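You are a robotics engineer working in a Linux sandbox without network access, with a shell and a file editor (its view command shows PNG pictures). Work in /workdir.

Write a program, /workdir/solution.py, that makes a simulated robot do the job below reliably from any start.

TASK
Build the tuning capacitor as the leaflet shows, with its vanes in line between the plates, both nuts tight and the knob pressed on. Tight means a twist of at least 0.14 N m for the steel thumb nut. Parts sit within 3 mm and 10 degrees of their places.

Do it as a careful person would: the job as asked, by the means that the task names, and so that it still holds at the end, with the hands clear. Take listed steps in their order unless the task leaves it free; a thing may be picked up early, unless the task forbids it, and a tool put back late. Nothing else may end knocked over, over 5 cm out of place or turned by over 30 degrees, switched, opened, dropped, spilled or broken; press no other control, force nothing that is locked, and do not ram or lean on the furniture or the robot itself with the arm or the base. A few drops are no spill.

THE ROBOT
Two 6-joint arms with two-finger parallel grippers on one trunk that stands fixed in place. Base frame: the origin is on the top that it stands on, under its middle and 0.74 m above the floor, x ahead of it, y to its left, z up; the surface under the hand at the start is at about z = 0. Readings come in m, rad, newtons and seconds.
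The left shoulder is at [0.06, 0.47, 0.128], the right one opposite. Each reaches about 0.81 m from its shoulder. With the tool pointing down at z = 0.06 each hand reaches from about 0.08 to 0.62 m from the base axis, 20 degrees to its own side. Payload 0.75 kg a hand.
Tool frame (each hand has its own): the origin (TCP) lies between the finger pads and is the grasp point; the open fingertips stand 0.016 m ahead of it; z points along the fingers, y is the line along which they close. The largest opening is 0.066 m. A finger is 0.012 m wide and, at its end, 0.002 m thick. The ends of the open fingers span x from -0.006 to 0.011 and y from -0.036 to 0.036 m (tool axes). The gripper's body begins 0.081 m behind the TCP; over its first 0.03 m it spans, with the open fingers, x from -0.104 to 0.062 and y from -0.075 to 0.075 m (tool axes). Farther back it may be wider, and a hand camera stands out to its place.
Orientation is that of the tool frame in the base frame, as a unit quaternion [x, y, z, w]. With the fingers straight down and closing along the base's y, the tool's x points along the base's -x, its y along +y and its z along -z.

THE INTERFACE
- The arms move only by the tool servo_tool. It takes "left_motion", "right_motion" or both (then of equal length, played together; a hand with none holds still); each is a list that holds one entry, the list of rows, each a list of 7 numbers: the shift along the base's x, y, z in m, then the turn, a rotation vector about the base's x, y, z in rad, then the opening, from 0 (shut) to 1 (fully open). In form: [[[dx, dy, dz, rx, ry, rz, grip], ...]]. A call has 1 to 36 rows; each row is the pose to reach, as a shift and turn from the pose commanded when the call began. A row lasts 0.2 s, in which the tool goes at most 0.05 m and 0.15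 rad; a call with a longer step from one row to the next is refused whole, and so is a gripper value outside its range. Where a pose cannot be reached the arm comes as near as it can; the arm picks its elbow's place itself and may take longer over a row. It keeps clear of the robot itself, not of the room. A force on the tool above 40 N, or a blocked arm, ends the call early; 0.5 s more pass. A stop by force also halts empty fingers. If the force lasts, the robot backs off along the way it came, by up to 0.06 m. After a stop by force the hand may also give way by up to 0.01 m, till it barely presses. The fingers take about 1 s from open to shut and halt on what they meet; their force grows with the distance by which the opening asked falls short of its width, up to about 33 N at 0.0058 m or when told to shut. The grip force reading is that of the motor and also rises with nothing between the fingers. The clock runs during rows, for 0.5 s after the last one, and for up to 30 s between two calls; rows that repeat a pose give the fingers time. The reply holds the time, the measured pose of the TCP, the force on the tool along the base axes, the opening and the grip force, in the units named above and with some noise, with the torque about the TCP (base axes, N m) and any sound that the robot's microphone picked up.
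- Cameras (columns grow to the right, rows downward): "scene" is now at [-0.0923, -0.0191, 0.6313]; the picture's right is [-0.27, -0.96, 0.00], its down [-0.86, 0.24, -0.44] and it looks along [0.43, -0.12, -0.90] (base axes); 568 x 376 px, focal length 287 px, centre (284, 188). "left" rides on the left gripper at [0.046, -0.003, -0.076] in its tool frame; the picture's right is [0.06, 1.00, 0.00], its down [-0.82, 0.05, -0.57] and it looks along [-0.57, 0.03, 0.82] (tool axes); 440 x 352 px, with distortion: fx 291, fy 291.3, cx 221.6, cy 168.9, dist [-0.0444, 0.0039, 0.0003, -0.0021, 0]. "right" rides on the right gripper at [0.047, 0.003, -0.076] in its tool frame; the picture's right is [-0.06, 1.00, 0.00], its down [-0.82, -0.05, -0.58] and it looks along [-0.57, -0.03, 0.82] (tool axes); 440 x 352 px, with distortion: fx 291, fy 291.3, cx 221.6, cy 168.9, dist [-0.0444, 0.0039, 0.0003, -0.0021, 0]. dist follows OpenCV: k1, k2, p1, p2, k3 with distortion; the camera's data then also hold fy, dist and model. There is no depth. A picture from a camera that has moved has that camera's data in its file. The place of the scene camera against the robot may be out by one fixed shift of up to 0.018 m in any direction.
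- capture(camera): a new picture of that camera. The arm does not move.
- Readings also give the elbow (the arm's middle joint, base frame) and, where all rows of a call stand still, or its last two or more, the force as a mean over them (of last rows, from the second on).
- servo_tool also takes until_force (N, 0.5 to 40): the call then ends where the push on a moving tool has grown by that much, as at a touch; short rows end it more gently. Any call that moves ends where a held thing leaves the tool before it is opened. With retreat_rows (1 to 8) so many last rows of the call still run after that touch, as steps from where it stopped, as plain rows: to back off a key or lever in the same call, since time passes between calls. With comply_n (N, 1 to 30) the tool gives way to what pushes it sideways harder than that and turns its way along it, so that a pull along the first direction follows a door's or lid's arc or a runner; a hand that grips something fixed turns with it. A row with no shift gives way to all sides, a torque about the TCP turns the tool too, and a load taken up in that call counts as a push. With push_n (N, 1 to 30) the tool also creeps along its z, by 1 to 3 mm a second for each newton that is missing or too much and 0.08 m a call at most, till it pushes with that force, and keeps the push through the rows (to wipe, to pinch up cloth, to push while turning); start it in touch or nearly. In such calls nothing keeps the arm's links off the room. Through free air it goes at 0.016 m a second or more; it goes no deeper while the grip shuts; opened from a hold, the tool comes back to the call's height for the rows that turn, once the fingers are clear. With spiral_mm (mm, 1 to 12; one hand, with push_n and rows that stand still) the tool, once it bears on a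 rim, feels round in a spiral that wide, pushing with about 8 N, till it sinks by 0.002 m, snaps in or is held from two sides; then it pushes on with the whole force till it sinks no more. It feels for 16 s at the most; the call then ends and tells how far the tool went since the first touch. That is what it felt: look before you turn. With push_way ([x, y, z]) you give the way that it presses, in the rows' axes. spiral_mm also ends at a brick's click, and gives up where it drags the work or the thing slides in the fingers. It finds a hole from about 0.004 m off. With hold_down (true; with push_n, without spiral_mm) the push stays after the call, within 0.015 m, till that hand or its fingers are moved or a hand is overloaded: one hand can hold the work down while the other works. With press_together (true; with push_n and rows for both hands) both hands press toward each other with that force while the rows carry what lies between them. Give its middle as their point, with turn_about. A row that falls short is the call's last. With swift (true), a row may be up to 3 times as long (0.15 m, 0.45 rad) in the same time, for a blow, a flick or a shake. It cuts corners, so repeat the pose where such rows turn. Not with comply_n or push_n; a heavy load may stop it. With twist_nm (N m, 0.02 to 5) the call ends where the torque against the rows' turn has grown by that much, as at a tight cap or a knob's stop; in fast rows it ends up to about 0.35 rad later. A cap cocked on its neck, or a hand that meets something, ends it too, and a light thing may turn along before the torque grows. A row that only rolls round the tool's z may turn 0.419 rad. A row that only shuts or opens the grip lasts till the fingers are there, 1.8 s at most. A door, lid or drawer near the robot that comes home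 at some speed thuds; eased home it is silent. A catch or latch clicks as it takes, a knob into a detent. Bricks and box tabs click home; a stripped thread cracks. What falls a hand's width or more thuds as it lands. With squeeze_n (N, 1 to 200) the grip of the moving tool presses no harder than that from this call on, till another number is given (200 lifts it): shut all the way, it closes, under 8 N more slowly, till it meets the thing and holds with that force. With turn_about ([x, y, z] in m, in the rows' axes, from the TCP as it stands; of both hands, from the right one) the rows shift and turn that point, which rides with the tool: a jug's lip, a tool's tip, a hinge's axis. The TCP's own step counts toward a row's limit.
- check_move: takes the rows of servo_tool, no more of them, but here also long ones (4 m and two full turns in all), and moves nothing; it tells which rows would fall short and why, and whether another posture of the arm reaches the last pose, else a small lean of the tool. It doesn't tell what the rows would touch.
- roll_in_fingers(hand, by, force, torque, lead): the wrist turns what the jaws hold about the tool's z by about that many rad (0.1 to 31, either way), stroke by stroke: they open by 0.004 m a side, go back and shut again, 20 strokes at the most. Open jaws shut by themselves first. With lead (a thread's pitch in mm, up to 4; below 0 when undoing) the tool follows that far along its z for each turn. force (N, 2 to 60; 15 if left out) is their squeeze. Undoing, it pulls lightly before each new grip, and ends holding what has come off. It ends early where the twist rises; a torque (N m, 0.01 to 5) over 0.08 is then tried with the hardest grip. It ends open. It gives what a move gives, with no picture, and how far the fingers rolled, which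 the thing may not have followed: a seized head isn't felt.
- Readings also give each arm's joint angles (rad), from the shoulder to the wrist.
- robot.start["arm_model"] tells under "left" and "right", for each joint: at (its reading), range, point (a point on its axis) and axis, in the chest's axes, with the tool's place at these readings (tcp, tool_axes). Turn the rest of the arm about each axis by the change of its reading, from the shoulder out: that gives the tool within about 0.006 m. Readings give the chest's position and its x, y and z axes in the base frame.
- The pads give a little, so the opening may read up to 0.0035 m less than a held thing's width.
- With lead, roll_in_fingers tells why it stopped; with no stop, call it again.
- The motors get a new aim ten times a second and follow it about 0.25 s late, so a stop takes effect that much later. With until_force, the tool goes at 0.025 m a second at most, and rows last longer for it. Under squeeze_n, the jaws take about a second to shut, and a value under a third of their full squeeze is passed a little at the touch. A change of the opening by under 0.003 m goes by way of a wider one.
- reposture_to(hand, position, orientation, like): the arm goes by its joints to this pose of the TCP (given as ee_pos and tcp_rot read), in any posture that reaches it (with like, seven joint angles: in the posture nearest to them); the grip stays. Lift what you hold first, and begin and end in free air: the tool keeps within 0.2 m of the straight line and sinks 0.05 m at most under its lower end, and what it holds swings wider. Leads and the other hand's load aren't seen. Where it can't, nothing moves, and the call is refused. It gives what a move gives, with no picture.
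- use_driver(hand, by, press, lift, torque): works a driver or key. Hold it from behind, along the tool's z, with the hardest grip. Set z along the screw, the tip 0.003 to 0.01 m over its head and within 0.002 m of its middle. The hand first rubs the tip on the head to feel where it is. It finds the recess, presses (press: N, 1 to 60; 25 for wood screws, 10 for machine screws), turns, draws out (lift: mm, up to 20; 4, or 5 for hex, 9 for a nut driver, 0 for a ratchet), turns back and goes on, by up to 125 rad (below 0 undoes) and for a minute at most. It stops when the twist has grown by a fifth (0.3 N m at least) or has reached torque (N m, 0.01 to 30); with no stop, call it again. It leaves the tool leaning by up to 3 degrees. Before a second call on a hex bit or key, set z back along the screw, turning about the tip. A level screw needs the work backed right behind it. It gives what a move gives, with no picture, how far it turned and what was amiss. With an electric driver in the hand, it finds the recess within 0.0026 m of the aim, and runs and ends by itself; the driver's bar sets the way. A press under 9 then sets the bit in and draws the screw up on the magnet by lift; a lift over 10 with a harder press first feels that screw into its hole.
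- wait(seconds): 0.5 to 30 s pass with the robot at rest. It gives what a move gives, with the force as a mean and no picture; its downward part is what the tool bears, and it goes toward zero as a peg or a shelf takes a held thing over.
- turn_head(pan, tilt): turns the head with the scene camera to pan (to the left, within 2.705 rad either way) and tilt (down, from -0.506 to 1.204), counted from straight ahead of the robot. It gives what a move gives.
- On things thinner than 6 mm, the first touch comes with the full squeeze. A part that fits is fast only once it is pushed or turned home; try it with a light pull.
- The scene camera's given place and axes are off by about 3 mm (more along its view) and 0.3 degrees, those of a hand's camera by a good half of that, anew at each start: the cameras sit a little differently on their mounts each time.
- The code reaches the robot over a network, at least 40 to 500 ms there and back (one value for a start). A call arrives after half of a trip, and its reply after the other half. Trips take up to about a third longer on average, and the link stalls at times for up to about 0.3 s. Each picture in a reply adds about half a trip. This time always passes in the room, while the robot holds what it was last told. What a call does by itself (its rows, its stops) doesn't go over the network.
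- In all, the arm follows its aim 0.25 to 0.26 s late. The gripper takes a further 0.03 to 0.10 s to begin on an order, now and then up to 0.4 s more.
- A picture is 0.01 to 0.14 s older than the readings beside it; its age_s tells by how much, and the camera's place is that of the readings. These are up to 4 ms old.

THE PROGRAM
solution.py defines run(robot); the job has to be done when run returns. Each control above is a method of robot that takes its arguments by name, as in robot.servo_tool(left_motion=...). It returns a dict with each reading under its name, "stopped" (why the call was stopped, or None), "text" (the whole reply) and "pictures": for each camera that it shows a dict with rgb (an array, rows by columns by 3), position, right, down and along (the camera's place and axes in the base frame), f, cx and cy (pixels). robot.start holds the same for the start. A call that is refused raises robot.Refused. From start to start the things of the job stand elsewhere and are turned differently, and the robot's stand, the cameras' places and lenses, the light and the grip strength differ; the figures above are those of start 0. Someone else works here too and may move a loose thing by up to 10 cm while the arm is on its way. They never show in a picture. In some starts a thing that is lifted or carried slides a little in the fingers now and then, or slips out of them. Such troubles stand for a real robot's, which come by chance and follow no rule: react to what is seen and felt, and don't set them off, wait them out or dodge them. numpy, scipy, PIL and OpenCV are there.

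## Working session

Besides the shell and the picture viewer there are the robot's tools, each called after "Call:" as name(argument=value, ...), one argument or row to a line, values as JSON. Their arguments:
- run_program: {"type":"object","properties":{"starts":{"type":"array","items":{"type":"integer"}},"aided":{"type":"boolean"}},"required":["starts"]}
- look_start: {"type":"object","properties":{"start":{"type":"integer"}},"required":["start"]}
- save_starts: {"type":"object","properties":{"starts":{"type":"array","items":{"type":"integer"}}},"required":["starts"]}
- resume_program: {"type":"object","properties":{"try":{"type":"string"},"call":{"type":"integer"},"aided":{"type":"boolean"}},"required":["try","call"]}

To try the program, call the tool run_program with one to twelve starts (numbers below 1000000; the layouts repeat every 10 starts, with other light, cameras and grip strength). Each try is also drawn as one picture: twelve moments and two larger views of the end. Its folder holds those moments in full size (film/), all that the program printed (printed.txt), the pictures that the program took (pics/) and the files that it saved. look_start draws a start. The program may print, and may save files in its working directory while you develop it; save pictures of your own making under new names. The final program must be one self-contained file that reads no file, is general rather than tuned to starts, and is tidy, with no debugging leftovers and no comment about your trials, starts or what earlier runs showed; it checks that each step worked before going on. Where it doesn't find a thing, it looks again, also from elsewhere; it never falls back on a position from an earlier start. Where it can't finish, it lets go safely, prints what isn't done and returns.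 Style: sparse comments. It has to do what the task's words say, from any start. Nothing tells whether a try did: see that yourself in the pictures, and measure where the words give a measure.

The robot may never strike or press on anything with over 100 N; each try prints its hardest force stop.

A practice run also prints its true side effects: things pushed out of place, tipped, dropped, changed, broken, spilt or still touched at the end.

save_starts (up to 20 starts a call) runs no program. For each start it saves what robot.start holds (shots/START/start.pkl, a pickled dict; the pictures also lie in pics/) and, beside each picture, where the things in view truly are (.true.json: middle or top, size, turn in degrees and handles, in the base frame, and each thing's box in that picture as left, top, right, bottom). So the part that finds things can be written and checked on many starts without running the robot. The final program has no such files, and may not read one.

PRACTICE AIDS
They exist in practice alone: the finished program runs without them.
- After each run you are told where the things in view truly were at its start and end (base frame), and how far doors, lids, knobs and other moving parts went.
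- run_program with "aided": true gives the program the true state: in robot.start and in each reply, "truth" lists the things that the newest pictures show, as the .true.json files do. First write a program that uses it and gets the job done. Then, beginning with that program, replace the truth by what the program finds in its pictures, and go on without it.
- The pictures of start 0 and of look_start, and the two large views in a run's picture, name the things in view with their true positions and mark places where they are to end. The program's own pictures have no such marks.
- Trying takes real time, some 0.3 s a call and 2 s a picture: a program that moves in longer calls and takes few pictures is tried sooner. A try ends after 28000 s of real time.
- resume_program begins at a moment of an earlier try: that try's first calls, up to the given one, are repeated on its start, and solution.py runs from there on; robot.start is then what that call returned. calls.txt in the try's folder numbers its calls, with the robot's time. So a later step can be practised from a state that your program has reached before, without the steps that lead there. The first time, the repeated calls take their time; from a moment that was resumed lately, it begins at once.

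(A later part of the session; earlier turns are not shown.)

```bash
cd /workdir; cat src/30_arm* src/40_parts*
```

```text
# ---------------------------------------------------------------- arms

JOINTS = [0, 1, 3, 4, 5, 6]
FRICTION = np.array([2.2, 16.0, 6.3, 2.5, 3.6, 2.0]) * 1e-3
GIVE = np.array([0.0, 7.1, 3.1, 0.0, 10.0, 0.0]) * 1e-3
SCATTER = np.array([1.0, 2.0, 3.0, 1.5, 2.5, 1.5]) * 1e-3
FULL_OPEN = 0.066
ELBOW_ROOM = 0.112
TIPS = shift(2 * MM, 0, 16.5 * MM)


class Chain:
    """Kinematics of one arm as its motors read it."""

    def __init__(self, model, chest):
        self.q0 = np.array(model['at'])[JOINTS]
        self.limits = np.array(model['range'])[JOINTS]
        self.points = act(chest, np.array(model['point'])[JOINTS])
        self.axes = unit(np.array(model['axis'])[JOINTS]) @ chest[:3, :3].T
        self.tip = chest @ pose(Rotation.from_matrix(np.array(model['tool_axes']).T).as_matrix(), model['tcp'])
        self.handed = np.sign(self.axes[5] @ self.tip[:3, 2])

    def links(self, q):
        R, t, axes, points = np.eye(3), np.zeros(3), [], []
        for axis, point, angle in zip(self.axes, self.points, q - self.q0):
            axes.append(R @ axis)
            points.append(R @ point + t)
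            E = turn(axis * angle)
            R, t = R @ E, t + R @ (point - E @ point)
        return pose(R, t) @ self.tip, np.array(axes), np.array(points)

    def forward(self, q):
        return self.links(q)[0]

    def command(self, q):
        """The pose to ask for so that the joints sag to these readings."""
        _, axes, points = self.links(q)
        upper, whole, fore = (np.cross(points[k] - points[j], axes[j])[2] for j, k in ((1, 2), (1, 4), (2, 4)))
        return self.forward(q - [0, 0.027 * whole + 0.028 * upper, 0.02 * fore, 0, 0, 0])

    def strain(self, q, force, torque):
        """How far the motors' aims lead their joints, for those joints whose torque tells it."""
        _, axes, points = self.links(q)
        return -GIVE * np.r_[np.cross(axes[:3], points[4] - points[:3]) @ np.add(force, [0, 0, 1.4]), axes[3:] @ torque]

    def jacobian(self, q):
        T, axes, points = self.links(q)
        return T, np.vstack([np.cross(axes, T[:3, 3] - points).T, axes.T])

    def inverse(self, goal, q):
        q = np.array(q, float)
        for _ in range(30):
            T, J = self.jacobian(q)
            miss = gap(T, goal)
            if np.abs(miss).max() < 1e-5:
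                return q
            step = np.linalg.solve(J.T @ J + 1e-6 * np.eye(6), J.T @ miss)
            q += step * min(1, 0.5 / np.abs(step).max())
        return None


class Arm:
    """One arm: its calibration, its camera, and moves that make up for the joints' friction."""

    def __init__(self, robot, side):
        self.robot, self.side = robot, side
        start = robot.start
        self.chain = Chain(start['arm_model'][side], pose(np.array(start['chest axes']).T, start['chest position']))
        self.shoulder = self.chain.points[1]
        self.take_over(start)
        self.grip = 1.0
        self.held = None
        self.balance = np.ones(3, np.float32)
        self.nominal = inv(self.chain.tip) @ View(start['pictures'][side]).T
        self.mount, self.looks = self.nominal, 0
        self.hand = inv(self.nominal)
        self.errors = np.zeros(15)

    def read(self, reply):
        q = np.array(reply[self.side + '_joint angles'])[JOINTS]
        T, J = self.chain.jacobian(q)
        miss = np.array(reply[self.side + '_ee_pos']) - T[:3, 3]
        self.q = q + np.linalg.solve(9 * J[:3].T @ J[:3] + np.eye(6), 9 * J[:3].T @ miss)
        self.strain = self.chain.strain(self.q, reply[self.side + '_wrist_force'], reply[self.side + '_torque'])
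        self.width, self.squeeze = reply[self.side + '_grip_width'], reply[self.side + '_gripper_force']
        self.push, self.twist = reply[self.side + '_wrist_force'][2], reply[self.side + '_torque'][2]
        self.reply = reply

    def take_over(self, reply):
        """Goes on from wherever a call of the robot's own has left the arm."""
        self.read(reply)
        self.aim = self.q + self.strain

    def bend(self, q, errors):
        """Joint offsets and sag under the arm's weight."""
        lever = self.chain.jacobian(q)[1][2]
        return errors[:6] + np.array([0, errors[6], errors[7], 0, errors[8], 0]) * lever

    def camera(self, q=None, errors=None):
        q, errors = self.q if q is None else q, self.errors if errors is None else errors
        return self.chain.forward(q + self.bend(q, errors)) @ exp6(errors[9:]) @ self.mount

    def tool(self, q=None):
        return self.camera(q) @ self.hand

    def solve(self, tool, near=None):
        """Readings at which the tool truly has this pose, or None."""
        flange = tool @ inv(exp6(self.errors[9:]) @ self.mount @ self.hand)
        if near is None:
            away = tool[:3, 3] - self.shoulder
            heading = np.arctan2(away[1], away[0]) * np.sign(self.chain.axes[0, 2])
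            roll = (np.arctan2(away[1], away[0]) - yaw_of(tool @ DOWN)) * np.sign(self.chain.axes[0, 2])
            seed = [heading, 0.3, 1.6, 0, 1.3, wrap(roll)]
        q = self.chain.inverse(flange, seed if near is None else near)
        if q is None:
            return None
        q = q - self.bend(q - self.errors[:6], self.errors)
        if near is None:
            q[5] = wrap(q[5])
        low, high = self.chain.limits.T
        return q if np.all((q > low + 0.05) & (q < high - 0.05)) and q[2] > 0.35 and q[4] > 0.45 else None

    def swing(self, q):
        """How far the elbow stands out sideways beyond the room that the robot is sure to have."""
        return abs(self.chain.links(q)[2][2, 1]) - abs(self.shoulder[1]) - ELBOW_ROOM

    def joints(self, tool):
        q = self.solve(tool)
        return None if q is None or self.swing(q) > 0 else q

    def passing(self, tool, near=None):
        """Readings for this pose, or for one farther from the shoulder where the elbow would swing out."""
        q, outward = self.solve(tool, near), unit((tool[:3, 3] - self.shoulder) * [1, 1, 0])
        for _ in range(8):
            if q is None or self.swing(q) < 0.5 * MM:
                break
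            tool = shift(*outward * self.swing(q)) @ tool
            q = self.solve(tool, q)
        return q

    def rows(self, aims):
        origin, rows, last = self.chain.command(self.aim), [], np.zeros(3)
        for aim in aims:
            way = gap(origin, self.chain.command(aim))
            last = min(way[3:], way[3:] - 2 * np.pi * unit(way[3:]), key=lambda r: np.linalg.norm(r - last))
            rows.append([*way[:3].tolist(), *last.tolist(), float(self.grip)])
        return rows

    def spaced(self, aims):
        """The aims, with more between them where a step is too long for one row."""
        poses, spaced = [self.chain.command(aim) for aim in [self.aim] + aims], []
        for last, aim, way in zip([self.aim] + aims, aims, map(gap, poses, poses[1:])):
            count = int(max(np.linalg.norm(way[:3]) / 0.046, np.linalg.norm(way[3:]) / 0.142)) + 1
            spaced += list(np.linspace(last, aim, count + 1)[1:])
        return spaced

    def play(self, rows, aim, **options):
        self.read(self.robot.servo_tool(**{self.side + '_motion': [rows]}, **options))
        self.aim = aim
        if self.reply['stopped']:
            self.take_over(self.reply)
        return not self.reply['stopped']

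    @property
    def wrist(self):
        return self.q[5] * self.chain.handed

    def roll(self, angle, step=0.4, **options):
        """Turns the tool about its z with the last joint alone."""
        axis = self.chain.command(self.aim)[:3, 2]
        angles = np.linspace(0, angle, int(abs(angle) / step) + 2)[1:]
        rows = [[0.0, 0.0, 0.0, *(axis * a).tolist(), float(self.grip)] for a in [*angles, angle, angle]]
        return self.play(rows, self.aim + [0, 0, 0, 0, 0, angle * self.chain.handed], **options)

    def bear(self, force):
        """Presses down with about this force, and with none sideways."""
        aim = self.q - GIVE * force * self.chain.jacobian(self.q)[1][2]
        return self.play(self.rows([self.aim + t * (aim - self.aim) for t in (0.33, 0.67, 1, 1, 1)]), aim)

    def follow(self, path, grip=None, rest=0, contact=False, **options):
        """Plays a path of joint readings, each aim set beyond its joint's friction."""
        self.grip = self.grip if grip is None else float(np.clip(grip / FULL_OPEN, 0, 1))
        before, last, lead, aims = self.q, self.q, np.zeros(6), []
        for q in path:
            moving = np.abs(q - last) > np.where(lead == 0, 0.5 * SCATTER, np.where((q - last) * lead > 0, 0, SCATTER))
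            lead = np.where(moving, np.sign(q - last) * FRICTION, lead)
            aims = aims or [before + lead]
            last = np.where(moving, q, last)
            aims.append(last + lead)
        aims = aims or [self.aim if contact else before]
        aims = self.spaced(aims) + aims[-1:] * rest
        for first in range(0, len(aims), 36):
            chunk = aims[first:first + 36]
            if not self.play(self.rows(chunk), chunk[-1], **options):
                return False
        if not contact and np.abs(self.q - last).max() > 0.08:
            self.take_over(self.reply)
            return False
        if contact and path and self.push < 9:
            self.aim = self.aim + 0.35 * (GIVE > 0) * (self.q + self.strain - self.aim).clip(-0.01, 0.01)
        if not contact:
            sliding = (lead != 0) & ((GIVE == 0) | (self.strain * lead > 0.6 * lead ** 2))
            late = np.where(sliding, self.q - last, (GIVE > 0) * (self.q + self.strain - self.aim))
            usual = late.clip(-3 * SCATTER, 3 * SCATTER)
            trust = min(0.9, 0.3 + np.linalg.norm((last - before)[:5]))
            self.aim = self.aim + trust * usual + 0.8 * (late - usual)
        return True

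    def can(self, path):
        """Whether the robot would follow this path without falling short."""
        picks = np.linspace(0, len(path) - 1, min(len(path), 30)).round().astype(int)
        rows = self.rows([path[i] for i in picks])
        return 'short' not in self.robot.check_move(**{self.side + '_motion': [rows]})['text']

    def line(self, goal, speed=0.2, start=None):
        """Joint path along which the tool goes straight to the goal and eases in."""
        start = self.q if start is None else start
        here = self.tool(start)
        way = gap(here, goal)
        end = self.passing(goal, start if np.linalg.norm(way[3:]) < 0.5 and np.linalg.norm(way[:3]) < 0.1 else None)
        if end is None:
            raise Trouble(f'the {self.side} arm cannot reach {goal[:3, 3].round(3)}')
        rows = max(np.linalg.norm(way[:3]) / min(0.032, 0.2 * speed), np.linalg.norm(way[3:]) / 0.11,
                   np.abs(end - start).max() / 0.11)
        steps = np.r_[0.5, np.ones(int(rows)), 0.5, 0.25] if rows > 0.6 else np.array([0.7, 0.3])
        path = []
        for t in np.cumsum(steps) / steps.sum():
            guess = start + t * (end - start)
            q = self.passing(pose(self.tool(guess)[:3, :3], here[:3, 3] + t * way[:3]), guess)
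            path.append(guess if q is None else q)
        if np.abs(np.diff([start] + path, axis=0)).max() > 0.4:
            raise Trouble(f'the {self.side} arm has no smooth way to {goal[:3, 3].round(3)}')
        return path

    def route(self, goals, speed=0.2):
        path = []
        for goal in goals:
            path += self.line(goal, speed, path[-1] if path else None)
        return path

    def move(self, *goals, speed=0.2, **options):
        return self.follow(self.route(goals, speed), **options)

    def miss(self, goal, points):
        """The largest sideways miss among these points of the tool."""
        return np.linalg.norm((act(self.tool(), points) - act(goal, points))[:, :2], axis=1).max()

    def settle(self, goal, points, within, tries=5):
        for _ in range(tries):
            if self.miss(goal, points) < within and abs(self.tool()[2, 3] - goal[2, 3]) < 1.5 * MM:
                break
            self.move(goal, speed=0.06)

    def jaws(self, width, **options):
        self.follow([], grip=width, contact=True, **options)

    def look(self):
        view = View(self.robot.capture(camera=self.side)['pictures'][self.side])
        view.arm, view.width, view.balance = self, self.width, self.balance
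        self.looks += 1
        change = log6(inv(self.nominal) @ inv(self.chain.forward(self.q)) @ view.T)
        if np.abs(change).max() < 4e-3:
            self.nominal = self.nominal @ exp6(change / self.looks)
        q = self.chain.inverse(view.T @ inv(self.nominal), self.q)
        view.q = self.q = self.q if q is None else q
        view.T = self.camera(view.q)
        for hull in Fingers(self.width).hulls():
            view.hide(act(self.hand, hull), 3)
        return view

    def find_fingers(self, view):
        view.free[:] = 1
        view.maps = None
        trials = [shift(x * MM, 0, z * MM) for x in range(-8, 9, 4) for z in range(-9, 10, 3)]
        found = search(view, Fingers(view.width), inv(self.nominal), spread(2.5, 3, 0.15, 0.15), 24, trials, 10)
        if found.score > 0.8:
            self.hand, self.mount = found.T, inv(found.T)
        return found.score > 0.8


def hand_hulls(width):
    """Convex pieces of the hand, in the tool's axes; the last is the motor's box."""
    def slab(x0, x1, y0, y1, z):
        return [(x, y, z) for x in (x0, x1) for y in (y0, y1)]
    h = width / 2 / MM
    finger = np.array(slab(-3.5, 8, h, h + 2.2, 16.5) + slab(-28, 24, h + 5, h + 27, -42)
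                      + slab(-30, 28, h + 6, h + 29, -58) + slab(-23, 20, h + 6, h + 29, -80))
    boxes = [(-28, 24, 78, -77, -110), (20, 62, 9, -73, -96), (-40, 30, 36, -86, -200), (-116, -40, 33, -95, -150)]
    body = [slab(a, b, -y, y, z0) + slab(a, b, -y, y, z1) for a, b, y, z0, z1 in boxes]
    return [np.array(piece) * MM for piece in [finger, finger * [1, -1, 1], *body]]


@lru_cache(maxsize=None)
def hand_shape(millimetres):
    hulls = hand_hulls(millimetres * MM)
    return np.vstack(hulls), [np.unique(ConvexHull(h).equations.round(6), axis=0) for h in hulls]


class Room:
    """Known obstacles, as solids with their poses."""

    def __init__(self, solids):
        self.solids = [(s, inv(T)) for s, T in solids]
        self.cloud = np.vstack([act(T, s.cloud) for s, T in solids])
        self.known = {}

    def clearance(self, tool, width):
        corners, pieces = hand_shape(round(width / MM))
        corners = act(tool, corners)
        least = min(0.03, corners[:, 2].min())
        for s, back in self.solids:
            least = min(least, (act(back, corners) @ s.normals.T - s.offsets).max(1).min())
        cloud = act(inv(tool), self.cloud[self.cloud[:, 2] > corners[:, 2].min() - 0.03])
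        cloud = cloud[np.linalg.norm(cloud[:, :2], axis=1) < 0.2]
        for planes in pieces if len(cloud) else ():
            least = min(least, (cloud @ planes[:, :3].T + planes[:, 3]).max(1).min())
        return least


# ---------------------------------------------------------------- the parts (sizes in mm, z from the underside)

class Kind:
    """A sort of part: its shape, the turn after which it looks alike, and where the fingers take it."""

    def __init__(self, name, solids, period=0.0, width=0, tips=0, grips=None, raised=(0,), extra=(), tints=()):
        self.name, self.period, self.width, self.tints = name, period, width * MM, tints
        self.upright, self.rest = self, np.eye(4)
        self.model = Model(solids)
        self.standing = Model(list(solids) + list(extra))
        corners = self.standing.corners()
        self.radius, self.height = np.linalg.norm(corners[:, :2], axis=1).max(), corners[:, 2].max()
        self.middle = self.model.corners().mean(0)
        self.flat = self.radius > 2 * self.height
        self.raised = [z * MM for z in raised]
        grips = grips or [(0, 0, yaw, lean) for lean in (0, 20, -20) for yaw in np.arange(24) * 15]
        self.grips = [pointing_down(x * MM, y * MM, tips * MM, yaw * DEG, lean * DEG) @ inv(TIPS)
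                      for x, y, yaw, lean in grips]

    def yaws(self, step):
        count = int(self.period * self.radius / step) + 1
        return np.arange(count) * self.period / count


def mirrored(half):
    return [(x, -y) for x, y in half] + half[::-1]


BRASS, GLARING_BRASS = (33, 58, 0.47, 1.0, 0.08), (45, 62, 0.22, 1.0, 0.55)
COPPER, WOOD, STEEL = (12, 31, 0.4, 0.9, 0.08), (26, 36, 0.3, 0.56, 0.08), (-1, 361, -1, 0.22, 0.08)
POSTS = [(11, 56), (11, -56)]
BUSH = (-17, 0)
FOOT_BODY = [Solid(box(55, 85), 0, 14, use='tc', step=4), Solid((*BUSH, 11.8), 14, 27.8, [(*BUSH, 4.4)], step=2)]
FOOT_BODY += [Solid((*p, 8.4), 14, 27.9, step=2) for p in POSTS]
RODS = [Solid((*p, 2.85), 28, 113.6, use='s', step=3) for p in POSTS]
RODS += [Solid((*p, 2.0), 113.6, 114.6, use='t') for p in POSTS]
FOOT = Kind('foot', FOOT_BODY, 2 * np.pi, extra=RODS)
BOARD = Kind('board', [Solid(box(160, 290), 0, 9, use='tcb', step=12)], np.pi)
LEAFLET = Kind('leaflet', [(Solid(box(147, 210, 147), -12, 0, use='tc', step=10),
                            shift(z=6 * MM) @ pitch(-60.2 * DEG))])
MAST = Model([Solid((0, 0, 47), 0, 55, step=5), Solid((0, 0, 33), 55, 115, step=5),
              (Solid((0, 0, 21), 0, 280, step=5), shift(z=0.1) @ pitch(-18 * DEG))])

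HOLDER = Solid((0, 0, 11.9), 0, 21.2, use='cs')
SHAFT = Kind('shaft', [Solid((0, 0, 8.9), 21.5, 30.5, use='tcs', step=2), Solid(box(3.95, 3.95), 30.5, 76, use='s'),
                       Solid((0, 0, 3.75), 76, 116.2, use='s'), Solid((0, 0, 2.7), 116.2, 118, use='t'),
                       Solid((0, 0, 3.8), 0, 21.5, use='s')],
             np.pi / 2, 8, 60, [(0, 0, yaw, 0) for yaw in (0, 90, 180, 270)],
             extra=[HOLDER], tints=[WOOD])
PLATE = Kind('plate', [Solid(mirrored([(-15, 66), (10, 66), (28, 42)]), 0, 2, [(0, 56, 3.3), (0, -56, 3.3)], 'tch', 3)],
             2 * np.pi, 43, -3, [(6.5, 36, -90, 5), (6.5, -36, 90, 5), (6.5, 36, 90, 0), (6.5, -36, -90, 0)], (10, 0))
END_PLATE = Kind('end plate', [Solid(mirrored([(-39, 12), (-8, 68), (19, 68)]), 0, 6,
                                     [(0, 56, 4.1), (0, -56, 4.1), (-28, 0, 4.1)], 'tch', 3)],
                 2 * np.pi, 58, -2, [(-10, 0, 90, 0), (-10, 0, -90, 0)], (10, 0))
HALF_DISC = Solid([(45.8 * np.sin(a), -45.8 * np.cos(a)) for a in np.linspace(0, np.pi, 25)], 0, 2, (), 'tc', 4)
VANE = Kind('vane', [HALF_DISC, Solid((0, 0, 9.8), 2, 16, [box(4.4, 4.4)], 'tcsh', 2)], 2 * np.pi, 20, 5)
SLEEVE_BODY = Solid((0, 0, 6.85), 0, 13.9, [(0, 0, 3.7)], step=1.6)
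SLEEVE = Kind('sleeve', [SLEEVE_BODY], 0, 14, 4, tints=[BRASS, GLARING_BRASS])
NUT_BODY = Solid((0, 0, 10.6), 0, 14, [(0, 0, 3.6)], 'tcsh', 2)
NUT = Kind('nut', [NUT_BODY], 0, 22, 4)
NUT.grips = [grip @ shift(TIPS[0, 3]) for grip in NUT.grips]
KNOB = Kind('knob', [Solid((0, 0, 17.7), 0, 19.8, use='tsb', step=3), Solid((0, 0, 9.9), 22.5, 22.6, use='tc', step=2)],
            0, 36, 5)


def on_its_side(kind, solids, along, height, droop=0.0, tints=()):
    """A round part that has fallen over; its axes begin under the place where the fingers take it."""
    rest = shift(z=height * MM) @ pitch((90 + droop) * DEG) @ shift(z=-along * MM)
    lying = Kind('lying ' + kind.name, [(solid, rest) for solid in solids], np.pi * (1 + (droop > 0)), kind.width / MM,
                 tints=tints)
    lying.grips = [pointing_down(0, 0, height * MM, yaw, lean * DEG) @ shift(z=2.5 * MM) @ inv(TIPS)
                   for lean in (0, 45, 32, -22, -35) for yaw in (0, np.pi)]
    lying.upright, lying.rest = kind, rest
    return lying


LYING = {SLEEVE: on_its_side(SLEEVE, [SLEEVE_BODY], 6.95, 6.85, tints=SLEEVE.tints),
         NUT: on_its_side(NUT, [NUT_BODY], 7, 10.6),
         SHAFT: on_its_side(SHAFT, [Solid((0, 0, 8.9), 21.5, 30.5, step=2), Solid((0, 0, 4.6), 30.5, 76, use='s'),
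                                    Solid((0, 0, 3.75), 76, 117, use='ts'), Solid((0, 0, 3.8), 0, 21.5, use='bs')],
                            66, 6.8, 3.4)}
FALLEN_SHAFT = LYING[SHAFT]
FALLEN_SHAFT.grips += [FALLEN_SHAFT.rest @ shift(z=along * MM) @ spin(roll * DEG) @ inv(FALLEN_SHAFT.rest) @ grip
                       for along in (0, -20, 20) for roll in (0, -16, 16) if along or roll
                       for grip in FALLEN_SHAFT.grips[:2]]


class ShaftShape:
    """Matches a fallen shaft as a patch of steel against its ground, since its highlights mislead edge fits.

    It counts only where the scene camera's picture has changed since the first one. A placing is the x and y of
    the place where the fingers take it, its yaw, how far its top end dips, and how far other things prop it up.
    """
    PROFILE = MM * np.array([(-66, 3.8), (-45, 3.8), (-44, 8.9), (-35, 8.9),
                             (-34, 4.9), (10, 4.9), (11, 3.6), (51, 3.6)])
    STATIONS = MM * np.array([-66, -55, -44, -35, -22, -11, 0, 10, 24, 38, 51])

    def __init__(self, views, ground, scene, first):
        self.views, self.ground, self.scene = views, ground, scene
        along, aside = (axis.ravel() * MM for axis in np.meshgrid(np.arange(-71, 57, 2), np.arange(-12, 12.1, 1.5)))
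        out = np.abs(aside) - np.interp(along, *self.PROFILE.T, left=-MM, right=-MM)
        near = out < 5.2 * MM
        self.points, inside = np.c_[along, aside][near], out[near] < 0
        self.weights = np.where(inside, 1 / inside.sum(), -1 / (~inside).sum())
        self.maps = [self.steel(view) for view in views]
        self.unchanged = cv2.erode(np.float32(contrast(scene.img - first.img) < 14), np.ones((3, 3)))

    def steel(self, view):
        """Steel is brighter than the board, and less yellow than the table."""
        colours, grey = view.img * view.balance, (view.img @ GREY).clip(1)
        brighter = grey / (cv2.medianBlur(view.rgb, 61) @ GREY).clip(1)
        yellow = (colours[..., 0] - colours[..., 2]) / grey
        pixels = np.stack(np.meshgrid(np.arange(view.w), np.arange(view.h)), -1).reshape(-1, 2)
        on_board = self.ground(view.on_level(pixels, BOARD.height)).reshape(grey.shape) > 0
        table = np.median(np.r_[yellow[~on_board & (view.free > 0) & (yellow > 0.08) & (yellow < 0.3)], 0.15])
        share = np.where(on_board, (brighter - 0.92) / 0.2, (0.85 - yellow / table) / 0.4).clip(0, 1)
        return np.float32(np.where(view.free > 0, share * has_tint(view, view.img, STEEL), 0.3))

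    def axes(self, x, y, yaw, dip, prop):
        along = np.c_[np.cos(yaw) * np.cos(dip), np.sin(yaw) * np.cos(dip), -np.sin(dip)]
        line = np.c_[x, y, 0 * x][:, None] + self.STATIONS[:, None] * along[:, None]
        under = self.ground(line.reshape(-1, 3)).reshape(len(x), -1) + np.interp(self.STATIONS, *self.PROFILE.T)
        return np.c_[x, y, (under - line[..., 2]).max(1) + prop.clip(0)], along

    def merit(self, placings, stride=1):
        """How well each placing covers steel and nothing else; of two alike, the one that lies lower wins."""
        origin, along = self.axes(*placings)
        total = 0
        for view, steel in zip(self.views, self.maps):
            aside = unit(np.cross(along, origin - view.T[:3, 3]))
            uv = np.float32(view.project(origin[:, None] + self.points[::stride] @ np.stack([along, aside], 1)))
            total += cv2.remap(steel, uv, None, cv2.INTER_LINEAR, borderValue=0.3) @ self.weights[::stride] * stride
        uv = np.float32(self.scene.project(origin[:, None] + self.STATIONS[:, None] * along[:, None]))
        unchanged = cv2.remap(self.unchanged, uv, None, cv2.INTER_LINEAR, borderValue=1).mean(1)
        height = origin[:, 2] - 0.012 * along[:, 2] - 0.016
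        return total / len(self.views) - 0.5 * unchanged - 1.2 * height

    def find(self, centre, radius):
        """The pose of the fallen shaft within a square, and how well it matches."""
        low, high = np.r_[centre - radius, -4.0, -0.4, -0.03], np.r_[centre + radius, 4.0, 0.4, 0.02]
        tries = np.random.default_rng(0).uniform(low, high, (50000, 5))
        merits = np.concatenate([self.merit(some.T, 7) for some in np.split(tries, 25)])
        span = np.array([0.04, 0.04, 0.25, 0.4, 0.025])
        starts = tries[np.argsort(-merits)[:3]]
        middles = [np.r_[start[:2], start[2] + back, 0, 0] for start in starts for back in (0, np.pi)]
        found = [differential_evolution(lambda placings: -self.merit(placings), np.c_[middle - span, middle + span],
                                        maxiter=70, seed=0, polish=False, updating='deferred', vectorized=True)
                 for middle in middles]
        best = min(found, key=lambda result: result.fun)
        origin = self.axes(*best.x[:, None])[0][0]
        T = shift(*origin) @ spin(best.x[2]) @ pitch(np.pi / 2 + best.x[3]) @ shift(z=self.STATIONS[0])
        return T @ inv(FALLEN_SHAFT.rest), -best.fun


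class Seat:
    """A part's place in the foot's axes.

    entries are the heights at which its holes meet a rod; below stop it goes only by being turned or pressed.
    """

    def __init__(self, kind, xy, z, entries, holes=((0, 0),), stop=0):
        self.kind, self.entries, self.stop = kind, [entry * MM for entry in entries], stop * MM
        self.T = shift(xy[0] * MM, xy[1] * MM, z * MM)
        self.holes = np.array([(x, y, 0) for x, y in holes]) * MM

    def turns(self):
        period = self.kind.period or 15 * DEG
        return [self.T @ spin(yaw) for yaw in np.arange(0, 2 * np.pi - 0.01, period)]


def seats():
    """The leaflet's steps in their order."""
    pair = [(0, 56), (0, -56)]
    steps = [Seat(SHAFT, BUSH, 6.5, [28])]
    for level in range(4):
        z = 29.2 + 16 * level
        steps.append(Seat(PLATE, (11, 0), z, [115], pair))
        if level < 3:
            steps.append(Seat(VANE, BUSH, z + 8, [124.5, 82.5]))
        steps += [Seat(SLEEVE, post, z + 1.7, [115]) for post in POSTS]
    steps.append(Seat(END_PLATE, (11, 0), 93.2, [124.5, 115], pair + [(-28, 0)]))
    steps += [Seat(NUT, post, 99.2, [115], stop=105) for post in POSTS]
    return steps + [Seat(KNOB, BUSH, 107, [124.5], stop=109)]
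```

```bash
cd /workdir; cat src/50_world*
```

```text
# ---------------------------------------------------------------- calibration

class Calibration:
    """A Kalman filter over both arms' errors and the foot's pose, fed by pictures of the foot."""
    ARM = np.r_[0.015, 0.012, 0.012, 0.04, 0.035, 0.035, 0.015, 0.015, 0.1, [0.8 * MM] * 3, [0.003] * 3]
    LOCAL = spread(0.1, 0.12, 0.04, 0.03)

    def __init__(self, arms, foot):
        self.arms, self.foot = arms, foot
        self.restart()

    def block(self, arm):
        first = 15 * self.arms.index(arm)
        return slice(first, first + 15)

    def restart(self):
        self.P = np.diag(np.r_[self.ARM, self.ARM, np.zeros(6)] ** 2)
        self.P[30:, 30:] = spread(12, 0.3, 0.03, 2)

    def predict(self, view, T):
        """A thing's pose in a hand camera's axes, and how the arm's errors change it."""
        arm = view.arm
        seen = inv(arm.camera(view.q)) @ T
        slope = [log6(inv(seen) @ inv(arm.camera(view.q, arm.errors + d)) @ T) / 1e-5 for d in 1e-5 * np.eye(15)]
        return seen, np.stack(slope, 1)

    def loosened(self, xy, yaw):
        """The covariance with room for the foot to have been pushed."""
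        P = self.P.copy()
        P[30:, 30:] += spread(xy, 0, 0, yaw)
        return P

    def update(self, view, model, rough=False):
        prior, slope = self.predict(view, self.foot)
        J = np.zeros((6, 36))
        J[:, self.block(view.arm)], J[:, 30:] = slope, np.eye(6)
        for P, least_score, least_count in ((self.P, 0.45, 30), (self.loosened(6, 4), 0.62, 70)):
            S = J @ P @ J.T + self.LOCAL
            trials = [np.eye(4)]
            if rough or S[0, 0] + S[1, 1] > (4 * MM) ** 2:
                turns = [spin(angle * DEG) for angle in (0, -4, 4, -8, 8)]
                trials.append(inv(prior) @ search(view, Model(FOOT_BODY, model.blockers), prior, S, 45, turns).T)
            found = search(view, model, prior, S, 6, trials)
            if found.score > least_score and found.count > least_count and found.cost < 60:
                gain = P @ J.T @ np.linalg.inv(S)
                self.correct(view.arm, gain @ log6(inv(prior) @ found.T), P - gain @ (S - found.cov) @ gain.T)
                view.T = view.arm.camera(view.q)
                return True
        return False

    def correct(self, viewer, step, P):
        for arm in self.arms:
            arm.errors = arm.errors + step[self.block(arm)]
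        self.foot, self.P = self.foot @ exp6(step[30:]), P
        self.P[self.block(viewer), self.block(viewer)] += np.diag((0.003 * self.ARM) ** 2)


# ---------------------------------------------------------------- the bench, and getting about over it

class Item:
    """A part with its pose and that pose's covariance."""

    def __init__(self, kind, T, cov=None, score=0.0):
        self.kind, self.T, self.cov, self.score = kind, T, cov, score

    @property
    def place(self):
        return act(self.T, self.kind.middle)[:2]

    def solids(self):
        return self.kind.model.at(self.T)

    def covers(self, point, margin):
        hull = cv2.convexHull(np.float32(act(self.T, self.kind.standing.corners())[:, :2]))
        return cv2.pointPolygonTest(hull, (float(point[0]), float(point[1])), True) > -margin

    def matches(self, other, within):
        return self.kind.upright is other.kind.upright and np.linalg.norm(self.place - other.place) < within


class Bench:
    """Knows where things stand and moves the hands over them."""
    CEILING = 0.152
    GLANCES = [(0, 0, 0), (-0.055, 0, 0), (0, 0, 0.7), (0, 0, -0.7), (-0.02, 0.04, 0), (-0.02, -0.04, 0),
               (0, 0, 1.5), (0, 0, -1.5)]

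    def __init__(self, robot):
        self.robot = robot
        self.arms = [Arm(robot, 'left'), Arm(robot, 'right')]
        self.items, self.built, self.fixtures = [], [], MAST.at(np.eye(4))
        self.board = self.calibration = None
        self.todo = seats()

    @property
    def foot(self):
        return self.calibration.foot

    def stack(self):
        """The solids of the parts that have been put on, in the foot's axes."""
        return [solid for item in self.built for solid in item.solids()]

    def assembly(self):
        return [(s, self.foot @ T) for s, T in FOOT.standing.solids + self.stack()]

    def room(self, without=None):
        loose = [s for item in self.items if item is not without for s in item.solids()]
        return Room(BOARD.model.at(self.board) + self.assembly() + self.fixtures + loose)

    def beyond_board(self, points):
        local = (np.atleast_2d(points)[:, :2] - self.board[:2, 3]) @ self.board[:2, :2]
        return (np.abs(local) - BOARD.model.corners()[:, :2].max(0)).max(1)

    def grounds(self, point, margin=0.0):
        """The heights of what may be under this point."""
        out = self.beyond_board(point)[0]
        return [z for z, possible in ((BOARD.height, out < margin), (0.0, out >= -margin)) if possible]

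    def lifted(self, arm, tool):
        points = hand_shape(66)[0]
        if arm.held:
            points = np.vstack([points, act(arm.held.T, arm.held.kind.model.corners())])
        return shift(z=max(0.0, self.CEILING - act(tool, points)[:, 2].min())) @ tool

    def way(self, arm, goal):
        stops = [self.lifted(arm, arm.tool()), self.lifted(arm, goal), goal]
        return [T for T, before in zip(stops, [arm.tool()] + stops)
                if T is goal or np.abs(gap(before, T)).max() > 3 * MM]

    def go(self, arm, *goals, **options):
        arrived = arm.move(*goals, **options)
        if arm.held and arm.width < arm.held.kind.width - 6 * MM:
            raise Trouble(f'the {arm.held.kind.name} slipped out of the fingers')
        if not arrived:
            raise Trouble(f'the {arm.side} arm did not arrive: {arm.reply["stopped"] or "it fell short"}')

    def park(self, arm):
        side = np.sign(arm.shoulder[1])
        goal = pointing_down(arm.shoulder[0] + 0.17, arm.shoulder[1] - 0.09 * side, 0.25, -0.5 * side)
        if apart(arm.tool(), goal) > 0.03 or arm.tool()[2, 3] < 0.22:
            self.go(arm, *self.way(arm, self.lifted(arm, goal)))

    def make_way(self, arm):
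        self.park(self.arms[1 - self.arms.index(arm)])

    def travel(self, arm, goal, **options):
        """Goes to a pose over the top of everything, with the other arm out of the way."""
        self.make_way(arm)
        self.go(arm, *self.way(arm, goal), **options)

    def possible(self, arm, goal):
        """Whether the arm can travel to a pose; the other arm is parked for the test."""
        try:
            path = arm.route(self.way(arm, goal))
        except Trouble:
            return False
        self.make_way(arm)
        return arm.can(path)

    def glances(self, arm, place, back, yaw=None):
        """Pictures of a place from above everything, each taken from elsewhere."""
        toward = place - arm.shoulder[:2]
        for heading in [yaw] * (yaw is not None) + [np.arctan2(toward[1], toward[0])]:
            for farther, aside, turn_by in self.GLANCES:
                goal = self.lifted(arm, pointing_down(*place, 0, heading + turn_by) @ shift(back + farther, aside))
                if self.room().clearance(goal, FULL_OPEN) > 0.008 and self.possible(arm, goal):
                    self.travel(arm, goal, grip=FULL_OPEN, rest=2 * (arm.width < 0.06))
                    yield arm.look()


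# ---------------------------------------------------------------- finding things

class Finder(Bench):
    """Finds the foot, the board, the leaflet and the loose parts."""
    KINDS = [PLATE, END_PLATE, VANE, KNOB, SHAFT, SLEEVE, NUT]
    GAZES = [(-0.15, 1.15), (-0.05, 1.1), (-0.25, 1.2), (0.35, 1.0), (-0.6, 1.0)]
    TIPPED = [pose(turn([a * DEG, b * DEG, 0]))
              for a, b in ((0, 0), (0, 11), (0, -11), (0, 22), (0, -22), (7, 0), (-7, 0))]

    def __init__(self, robot):
        super().__init__(robot)
        self.first_view = self.plan_view = None
        self.homes, self.misses = [], []

    def overview(self):
        for arm in self.arms:
            self.park(arm)
        return View(self.robot.capture(camera='scene')['pictures']['scene'])

    def overviews(self):
        """Pictures of the scene camera, each with the head turned elsewhere."""
        for pan, tilt in self.GAZES:
            self.robot.turn_head(pan=pan, tilt=tilt)
            yield self.overview()

    def locate(self, view, model, yaws, z, centres, step, least):
        """The pose of a large thing that stands near one of these centres, or None."""
        rows = np.vstack([scan(view, model, yaws, z, centre, 0.25, step) for centre in centres])
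        fits = [fit(view, model, inv(view.T) @ shift(x, y, z) @ spin(yaw), spread(6, 6, 0.4, 3))
                for _, x, y, yaw in rows[np.argsort(-rows[:, 0])[:5]]]
        found = max(fits, key=lambda found: found.score * found.count / (found.count + 40))
        T = view.T @ found.T
        return shift(T[0, 3], T[1, 3], z) @ spin(yaw_of(T)) if found.score > least else None

    def find_foot(self):
        centres = [(x, y) for x in (0.15, 0.4) for y in (-0.25, 0, 0.25)]
        for view in self.overviews():
            foot = self.locate(view, FOOT.standing, FOOT.yaws(5 * MM), BOARD.height, centres, 3 * MM, 0.7)
            if foot is not None:
                return foot
        raise Stuck('the foot is nowhere to be seen')

    def calibrate(self):
        for arm in self.arms:
            self.park(arm)
            for turn_by in (0.0, 0.7, 0.7, -2.1, -0.7):
                if turn_by or arm.width < 0.06:
                    self.go(arm, arm.tool() @ spin(turn_by), grip=FULL_OPEN, rest=4)
                if arm.find_fingers(arm.look()):
                    break
            else:
                raise Stuck(f'the {arm.side} camera does not show the fingers')
        self.calibration = Calibration(self.arms, self.find_foot())
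        views = []
        for arm in self.arms:
            toward = self.foot[:2, 3] - arm.shoulder[:2]
            heading, side = np.arctan2(toward[1], toward[0]), np.sign(arm.shoulder[1])
            for yaw, back, z, lean in ((0.3, 0.09, 0.2, 0), (1.3, 0.07, 0.17, 0), (-1.3, 0.08, 0.17, 0),
                                       (-0.2, 0.15, 0.175, 0.35), (0, 0.045, 0.165, 0)):
                for nearer in np.arange(0, 0.4, 0.02):
                    goal = pointing_down(*(self.foot[:2, 3] - nearer * toward), z, heading + side * yaw)
                    goal = goal @ shift(back) @ pitch(-lean)
                    if arm.joints(goal) is not None and arm.joints(goal)[2] > 0.7:
                        self.travel(arm, goal)
                        views.append(arm.look())
                        self.calibration.update(views[-1], FOOT.standing, rough=True)
                        break
        self.calibration.restart()
        good = [view.arm for view in views if self.calibration.update(view, FOOT.standing)]
        if any(good.count(arm) < 3 for arm in self.arms):
            raise Stuck('the hand cameras do not show the foot well enough')
        return views

    def find_board(self):
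        """Calibrates the scene camera on the foot and finds the board under it; returns the picture."""
        for view in self.overviews():
            found = search(view, FOOT.standing, inv(view.T) @ self.foot, spread(12, 10, 0.15, 0.7), 14)
            if found.score > 0.5:
                view.T = self.foot @ inv(found.T)
                self.board = self.locate(view, BOARD.model, BOARD.yaws(4 * MM), 0.0, [self.foot[:2, 3]], 3 * MM, 0.6)
                if self.board is not None:
                    return view
        raise Stuck('the board under the foot is not to be seen')

    def find_leaflet(self, view):
        behind = [self.board[:2, 3] + (0.27, y) for y in (-0.12, 0.12)]
        leaflet = self.locate(view, LEAFLET.model, np.arange(-20, 21) * DEG, 0.0, behind, 4 * MM, 0.55)
        if leaflet is not None:
            self.fixtures += LEAFLET.model.at(leaflet)

    def prepare(self):
        """Calibrates the arms and cameras on the foot, and takes stock."""
        views = self.calibrate()
        self.first_view = self.find_board()
        self.find_leaflet(self.first_view)
        for arm in self.arms:
            arm.balance = self.white_balance([view for view in views if view.arm is arm])
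        self.survey(self.first_view)
        self.homes = [Item(item.kind, item.T) for item in self.items]

    def white_balance(self, views):
        """Colour gains that make the board grey."""
        grid = np.stack(np.meshgrid(*[np.linspace(-0.95, 0.95, 40)] * 2, [1.0]), -1).reshape(-1, 3)
        points = act(self.board, grid * BOARD.model.corners().max(0))
        points = points[np.linalg.norm(points[:, :2] - self.foot[:2, 3], axis=1) > 0.11]
        pixels = [view.project(points) for view in views]
        colours = np.vstack([view.sample(uv[None])[0][view.sees(uv)] for view, uv in zip(views, pixels)])
        shares = np.median(colours / colours.mean(1, keepdims=True).clip(1), 0)
        return np.float32(1 / shares)

    def foot_model(self):
        return FOOT.standing.behind(self.stack())

    def scene(self):
        """A picture of the scene camera; a foot that it shows to have moved is found anew."""
        view, model = self.overview(), self.foot_model()
        view.T = self.first_view.T
        if fit(view, model, inv(view.T) @ self.foot, spread(1, 1, 0.1, 0.5)).score < 0.6:
            foot = self.locate(view, model, FOOT.yaws(5 * MM), BOARD.height, [self.foot[:2, 3]], 3 * MM, 0.65)
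            if foot is not None:
                self.calibration.foot, self.calibration.P = foot, self.calibration.loosened(4, 2)
        return view

    def tiles(self, view, kind, centre, radius):
        """Middles and sizes of the squares in which to look for a part."""
        if kind.tints:
            areas = (200, 900) if kind is SHAFT else (20, 500)
            places = np.vstack([blobs(view, tint, 0.018, *areas) for tint in kind.tints])
            if kind is SHAFT:
                places = places + 9 * MM * unit((places - view.T[:3, 3]) * [1, 1, 0])
            return [(p[:2], 0.024) for p in places if np.linalg.norm(p[:2] - centre) < radius]
        count = int(2 * radius / 0.15) + 1
        size = 2 * radius / count
        offsets = (np.arange(count) + 0.5) * size - radius
        return [(centre + (x, y), size) for x in offsets for y in offsets]

    def spot(self, view, kind, centre, radius):
        """Parts of one kind that a picture shows within a circle, the likeliest first."""
        far = view.T[2, 3] > 0.45
        found, margin = [], 0.2 if self.homes else 0.13
        for form in [kind] + ([LYING[kind]] if kind in LYING and not far else []):
            if form is FALLEN_SHAFT:
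                found += [self.match_shaft([view], centre, radius)] if all(item.score < 0.55 for item in found) else []
                continue
            step = (2.5 if form.flat else 1.5) * MM * (1 if far else 0.65)
            for place, size in self.tiles(view, form, centre, radius):
                rim = np.c_[ring(*place, size / 3, 8), np.full(8, 0.015)]
                if self.beyond_board(rim).min() > margin or not view.sees(view.project(rim)).any():
                    continue
                if far and kind.tints:
                    found.append(self.guess(view, kind, place))
                    continue
                for ground in self.grounds(place, size / 2):
                    for z in ground + np.array(kind.raised[:1] if far else kind.raised):
                        for merit, x, y, yaw in scan(view, form.standing, form.yaws(1.6 * step), z, place, size, step):
                            if merit > 0.28 and ground in self.grounds(np.array([x, y]), 8 * MM):
                                found += [self.judge(view, form, shift(x, y, z) @ spin(yaw + other))
                                          for other in np.arange(4 if form.period == np.pi else 1) * np.pi / 2]
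        kept = []
        for item in sorted(found, key=lambda item: -item.score):
            if item.score > (0.85 if far else 0.5) and self.beyond_board(item.place)[0] < margin:
                if not any(item.matches(other, 0.65 * kind.width + 3 * MM) for other in kept):
                    kept.append(item)
        return kept

    def match_shaft(self, views, centre, radius):
        def ground(places):
            return BOARD.height * (self.beyond_board(places) < 0)

        T, merit = ShaftShape(views, ground, self.plan_view, self.first_view).find(centre, radius)
        return Item(FALLEN_SHAFT, T, spread(1, 1.5, (0.1, 2), 1), merit + 0.23)

    def guess(self, view, kind, place):
        """A part of which only a patch of colour shows."""
        z = self.grounds(place)[0]
        if kind is not SHAFT:
            place = view.on_level(view.project(np.r_[place, 0.018]), z + kind.height / 2)[0]
        return Item(kind, shift(place[0], place[1], z), spread(4, 1, 0.2, 0.1), 0.9)

    def judge(self, view, kind, T):
        """Fits a part that rests level, or else one that has come down on something."""
        model, prior = kind.standing.behind(self.fixtures, T), inv(view.T) @ T
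        cov = spread(3, 1.2, 1.0 if kind is SHAFT else 0.25, 8 if kind.period else 0.1)
        found = fit(view, model, prior, cov, reaches=(2, 1.5, 1.5) if view.T[2, 3] > 0.45 else (3, 2, 1.5, 1.5))
        if kind.flat and self.homes and 0.35 < found.score < 0.85:
            tipped = search(view, model, prior, spread(4, 6, 10, 8), 5, self.TIPPED)
            lowest = act(view.T @ tipped.T, kind.model.corners())[:, 2].min()
            if tipped.score > found.score + 0.12 and tilt_of(view.T @ tipped.T) < 35 * DEG and lowest > -8 * MM:
                found = tipped
        score = found.score * min(1, found.count / max(1, len(shown_edges(kind.standing, found.T))) / 0.6)
        if kind is VANE:
            uv = view.px(act(found.T, np.c_[ring(0.024, 0, 0.011, 12) * [1, 2], np.zeros(12)]))
            copper = has_tint(view, view.sample(uv[None]), COPPER)[0][view.sees(uv)]
            score = min(1, score * (0.6 + 0.55 * copper.sum() / max(1, len(copper))))
        return Item(kind, view.T @ found.T, found.cov, score)

    def confirm(self, view, item, first):
        """The part as a second picture shows it, which also tells how high it lies; or None."""
        if item.kind is FALLEN_SHAFT:
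            found = self.match_shaft([first, view], item.T[:2, 3], 0.03)
            return found if found.score > 0.5 else None
        ray = np.r_[unit(act(inv(item.T), first.T[:3, 3])), 0, 0, 0]
        cov = item.cov + (8 * MM) ** 2 * np.outer(ray, ray) + spread(0.5, 0.5, 0.3, 0.3)
        found = search(view, item.kind.standing.behind(self.assembly(), item.T), inv(view.T) @ item.T, cov, 8)
        T = view.T @ found.T
        if found.score < 0.5 or not -0.011 < T[2, 3] < 0.05:
            return None
        levels = [ground + raised for ground in self.grounds(item.place, 0.012) for raised in item.kind.raised]
        level = min(levels, key=lambda z: abs(z - T[2, 3]))
        if abs(level - T[2, 3]) > 6.5 * MM or tilt_of(T) > 3 * DEG:
            return Item(item.kind, T, found.cov + spread(0.5, 1, 0.2, 0.1), found.score)
        return self.judge(view, item.kind, shift(*view.on_level(view.project(T[:3, 3]), level)[0]) @ spin(yaw_of(T)))

    def sighted(self, view, kind, centre, radius):
        """Parts of one kind in a picture, but for those that would lie within something else."""
        fixtures = [(s, T) for s, T in self.fixtures if kind is not SHAFT or s is not HOLDER]
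        view.hide_solids(self.assembly() + fixtures, 2)
        others = [Item(FOOT, self.foot)] + [item for item in self.items if item.kind.upright is not kind]
        return [item for item in self.spot(view, kind, centre, radius)
                if kind.flat and item.score > 0.8 or not any(other.covers(item.place, 2 * MM) for other in others)]

    def note(self, found):
        self.items = [item for item in self.items if not any(item.matches(new, 0.012) for new in found)] + found

    def survey(self, view=None):
        """Takes stock of the loose parts with the scene camera."""
        view = self.plan_view = view or self.scene()
        view.balance = self.white_balance([view])
        known, self.items = self.items, []
        for kind in self.KINDS:
            if any(seat.kind is kind for seat in self.todo):
                self.items += self.sighted(view, kind, self.board[:2, 3], 0.45)
        self.items += [item for item in known if not any(item.matches(new, 0.02) for new in self.items)]

    def seek(self, kind, place):
        """Looks round a place with the nearer hand's camera."""
        for arm in sorted(self.arms, key=lambda arm: np.linalg.norm(place - arm.shoulder[:2])):
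            for view in self.glances(arm, place, 0.07):
                self.note(self.sighted(view, kind, place, 0.11))
                return

    def comb(self, kind, around):
        """Searches the bench for a part, yielding after each look; a second round fills the first one's gaps."""
        for xs, ys in ((np.linspace(-0.2, 0.16, 4), np.linspace(-0.33, 0.33, 6)),
                       (np.linspace(-0.26, 0.22, 5), np.linspace(-0.264, 0.264, 5))):
            yield self.survey()
            grid = [self.board[:2, 3] + (x, y) for x in xs for y in ys]
            for place in sorted(grid + [around], key=lambda place: np.linalg.norm(place - around)):
                yield self.seek(kind, place)
        raise Stuck(f'no {kind.name} is to be found where it can be taken')

    def resting_places(self, item):
        """Where a part can be set down: rows of its middle's place, the height there and its yaw, if that matters."""
        others = [other for other in self.items if other is not item] + [Item(FOOT, self.foot)]
        homes = [home for home in self.homes if home.kind is item.kind and item.kind.flat
                 and not any(other.covers(home.place, 0.01) for other in others)]
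        for home in sorted(homes, key=lambda home: np.linalg.norm(home.place - item.place)):
            yield home.place, home.T[2, 3], yaw_of(home.T)
        slender = item.kind is FALLEN_SHAFT
        view, reach = self.plan_view, 0.018 + (0 if slender else item.kind.radius)
        edges = np.max(view.edge_maps(), 0)
        patch = np.vstack([ring(0, 0, r, 16) for r in np.linspace(0.003, reach, 8)])

        def busy(place):
            uv = view.project(np.c_[patch + place, np.full(len(patch), BOARD.height)])
            if self.beyond_board(place)[0] > -reach or not view.sees(uv).all():
                return 1.0
            u, v = np.rint(uv).astype(int).T + 80
            return max(np.mean(edges[v, u] > 0.3), *(other.covers(place, reach) for other in others))

        grid = np.stack(np.meshgrid(np.arange(-9, 10), np.arange(-18, 19)), -1) * 0.015 + self.board[:2, 3]
        shares, places = np.float32([[busy(place) for place in row] for row in grid]), []
        for heading in np.arange(9) * 20 * DEG if slender else [None]:
            end = np.rint([3.4 * np.cos(heading), 3.4 * np.sin(heading)] if slender else [0, 0]).astype(int)
            span = cv2.line(np.zeros((7, 7), np.uint8), (3 - end).tolist(), (3 + end).tolist(), 1)
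            worst = cv2.dilate(shares, span, borderValue=1)
            places += [(10 * share + np.linalg.norm(place - item.place), place, heading)
                       for share, place in zip(worst[worst < 1], grid[worst < 1])]
        for _, place, heading in sorted(places, key=lambda row: row[0])[:400:4]:
            yield place, BOARD.height, heading
```

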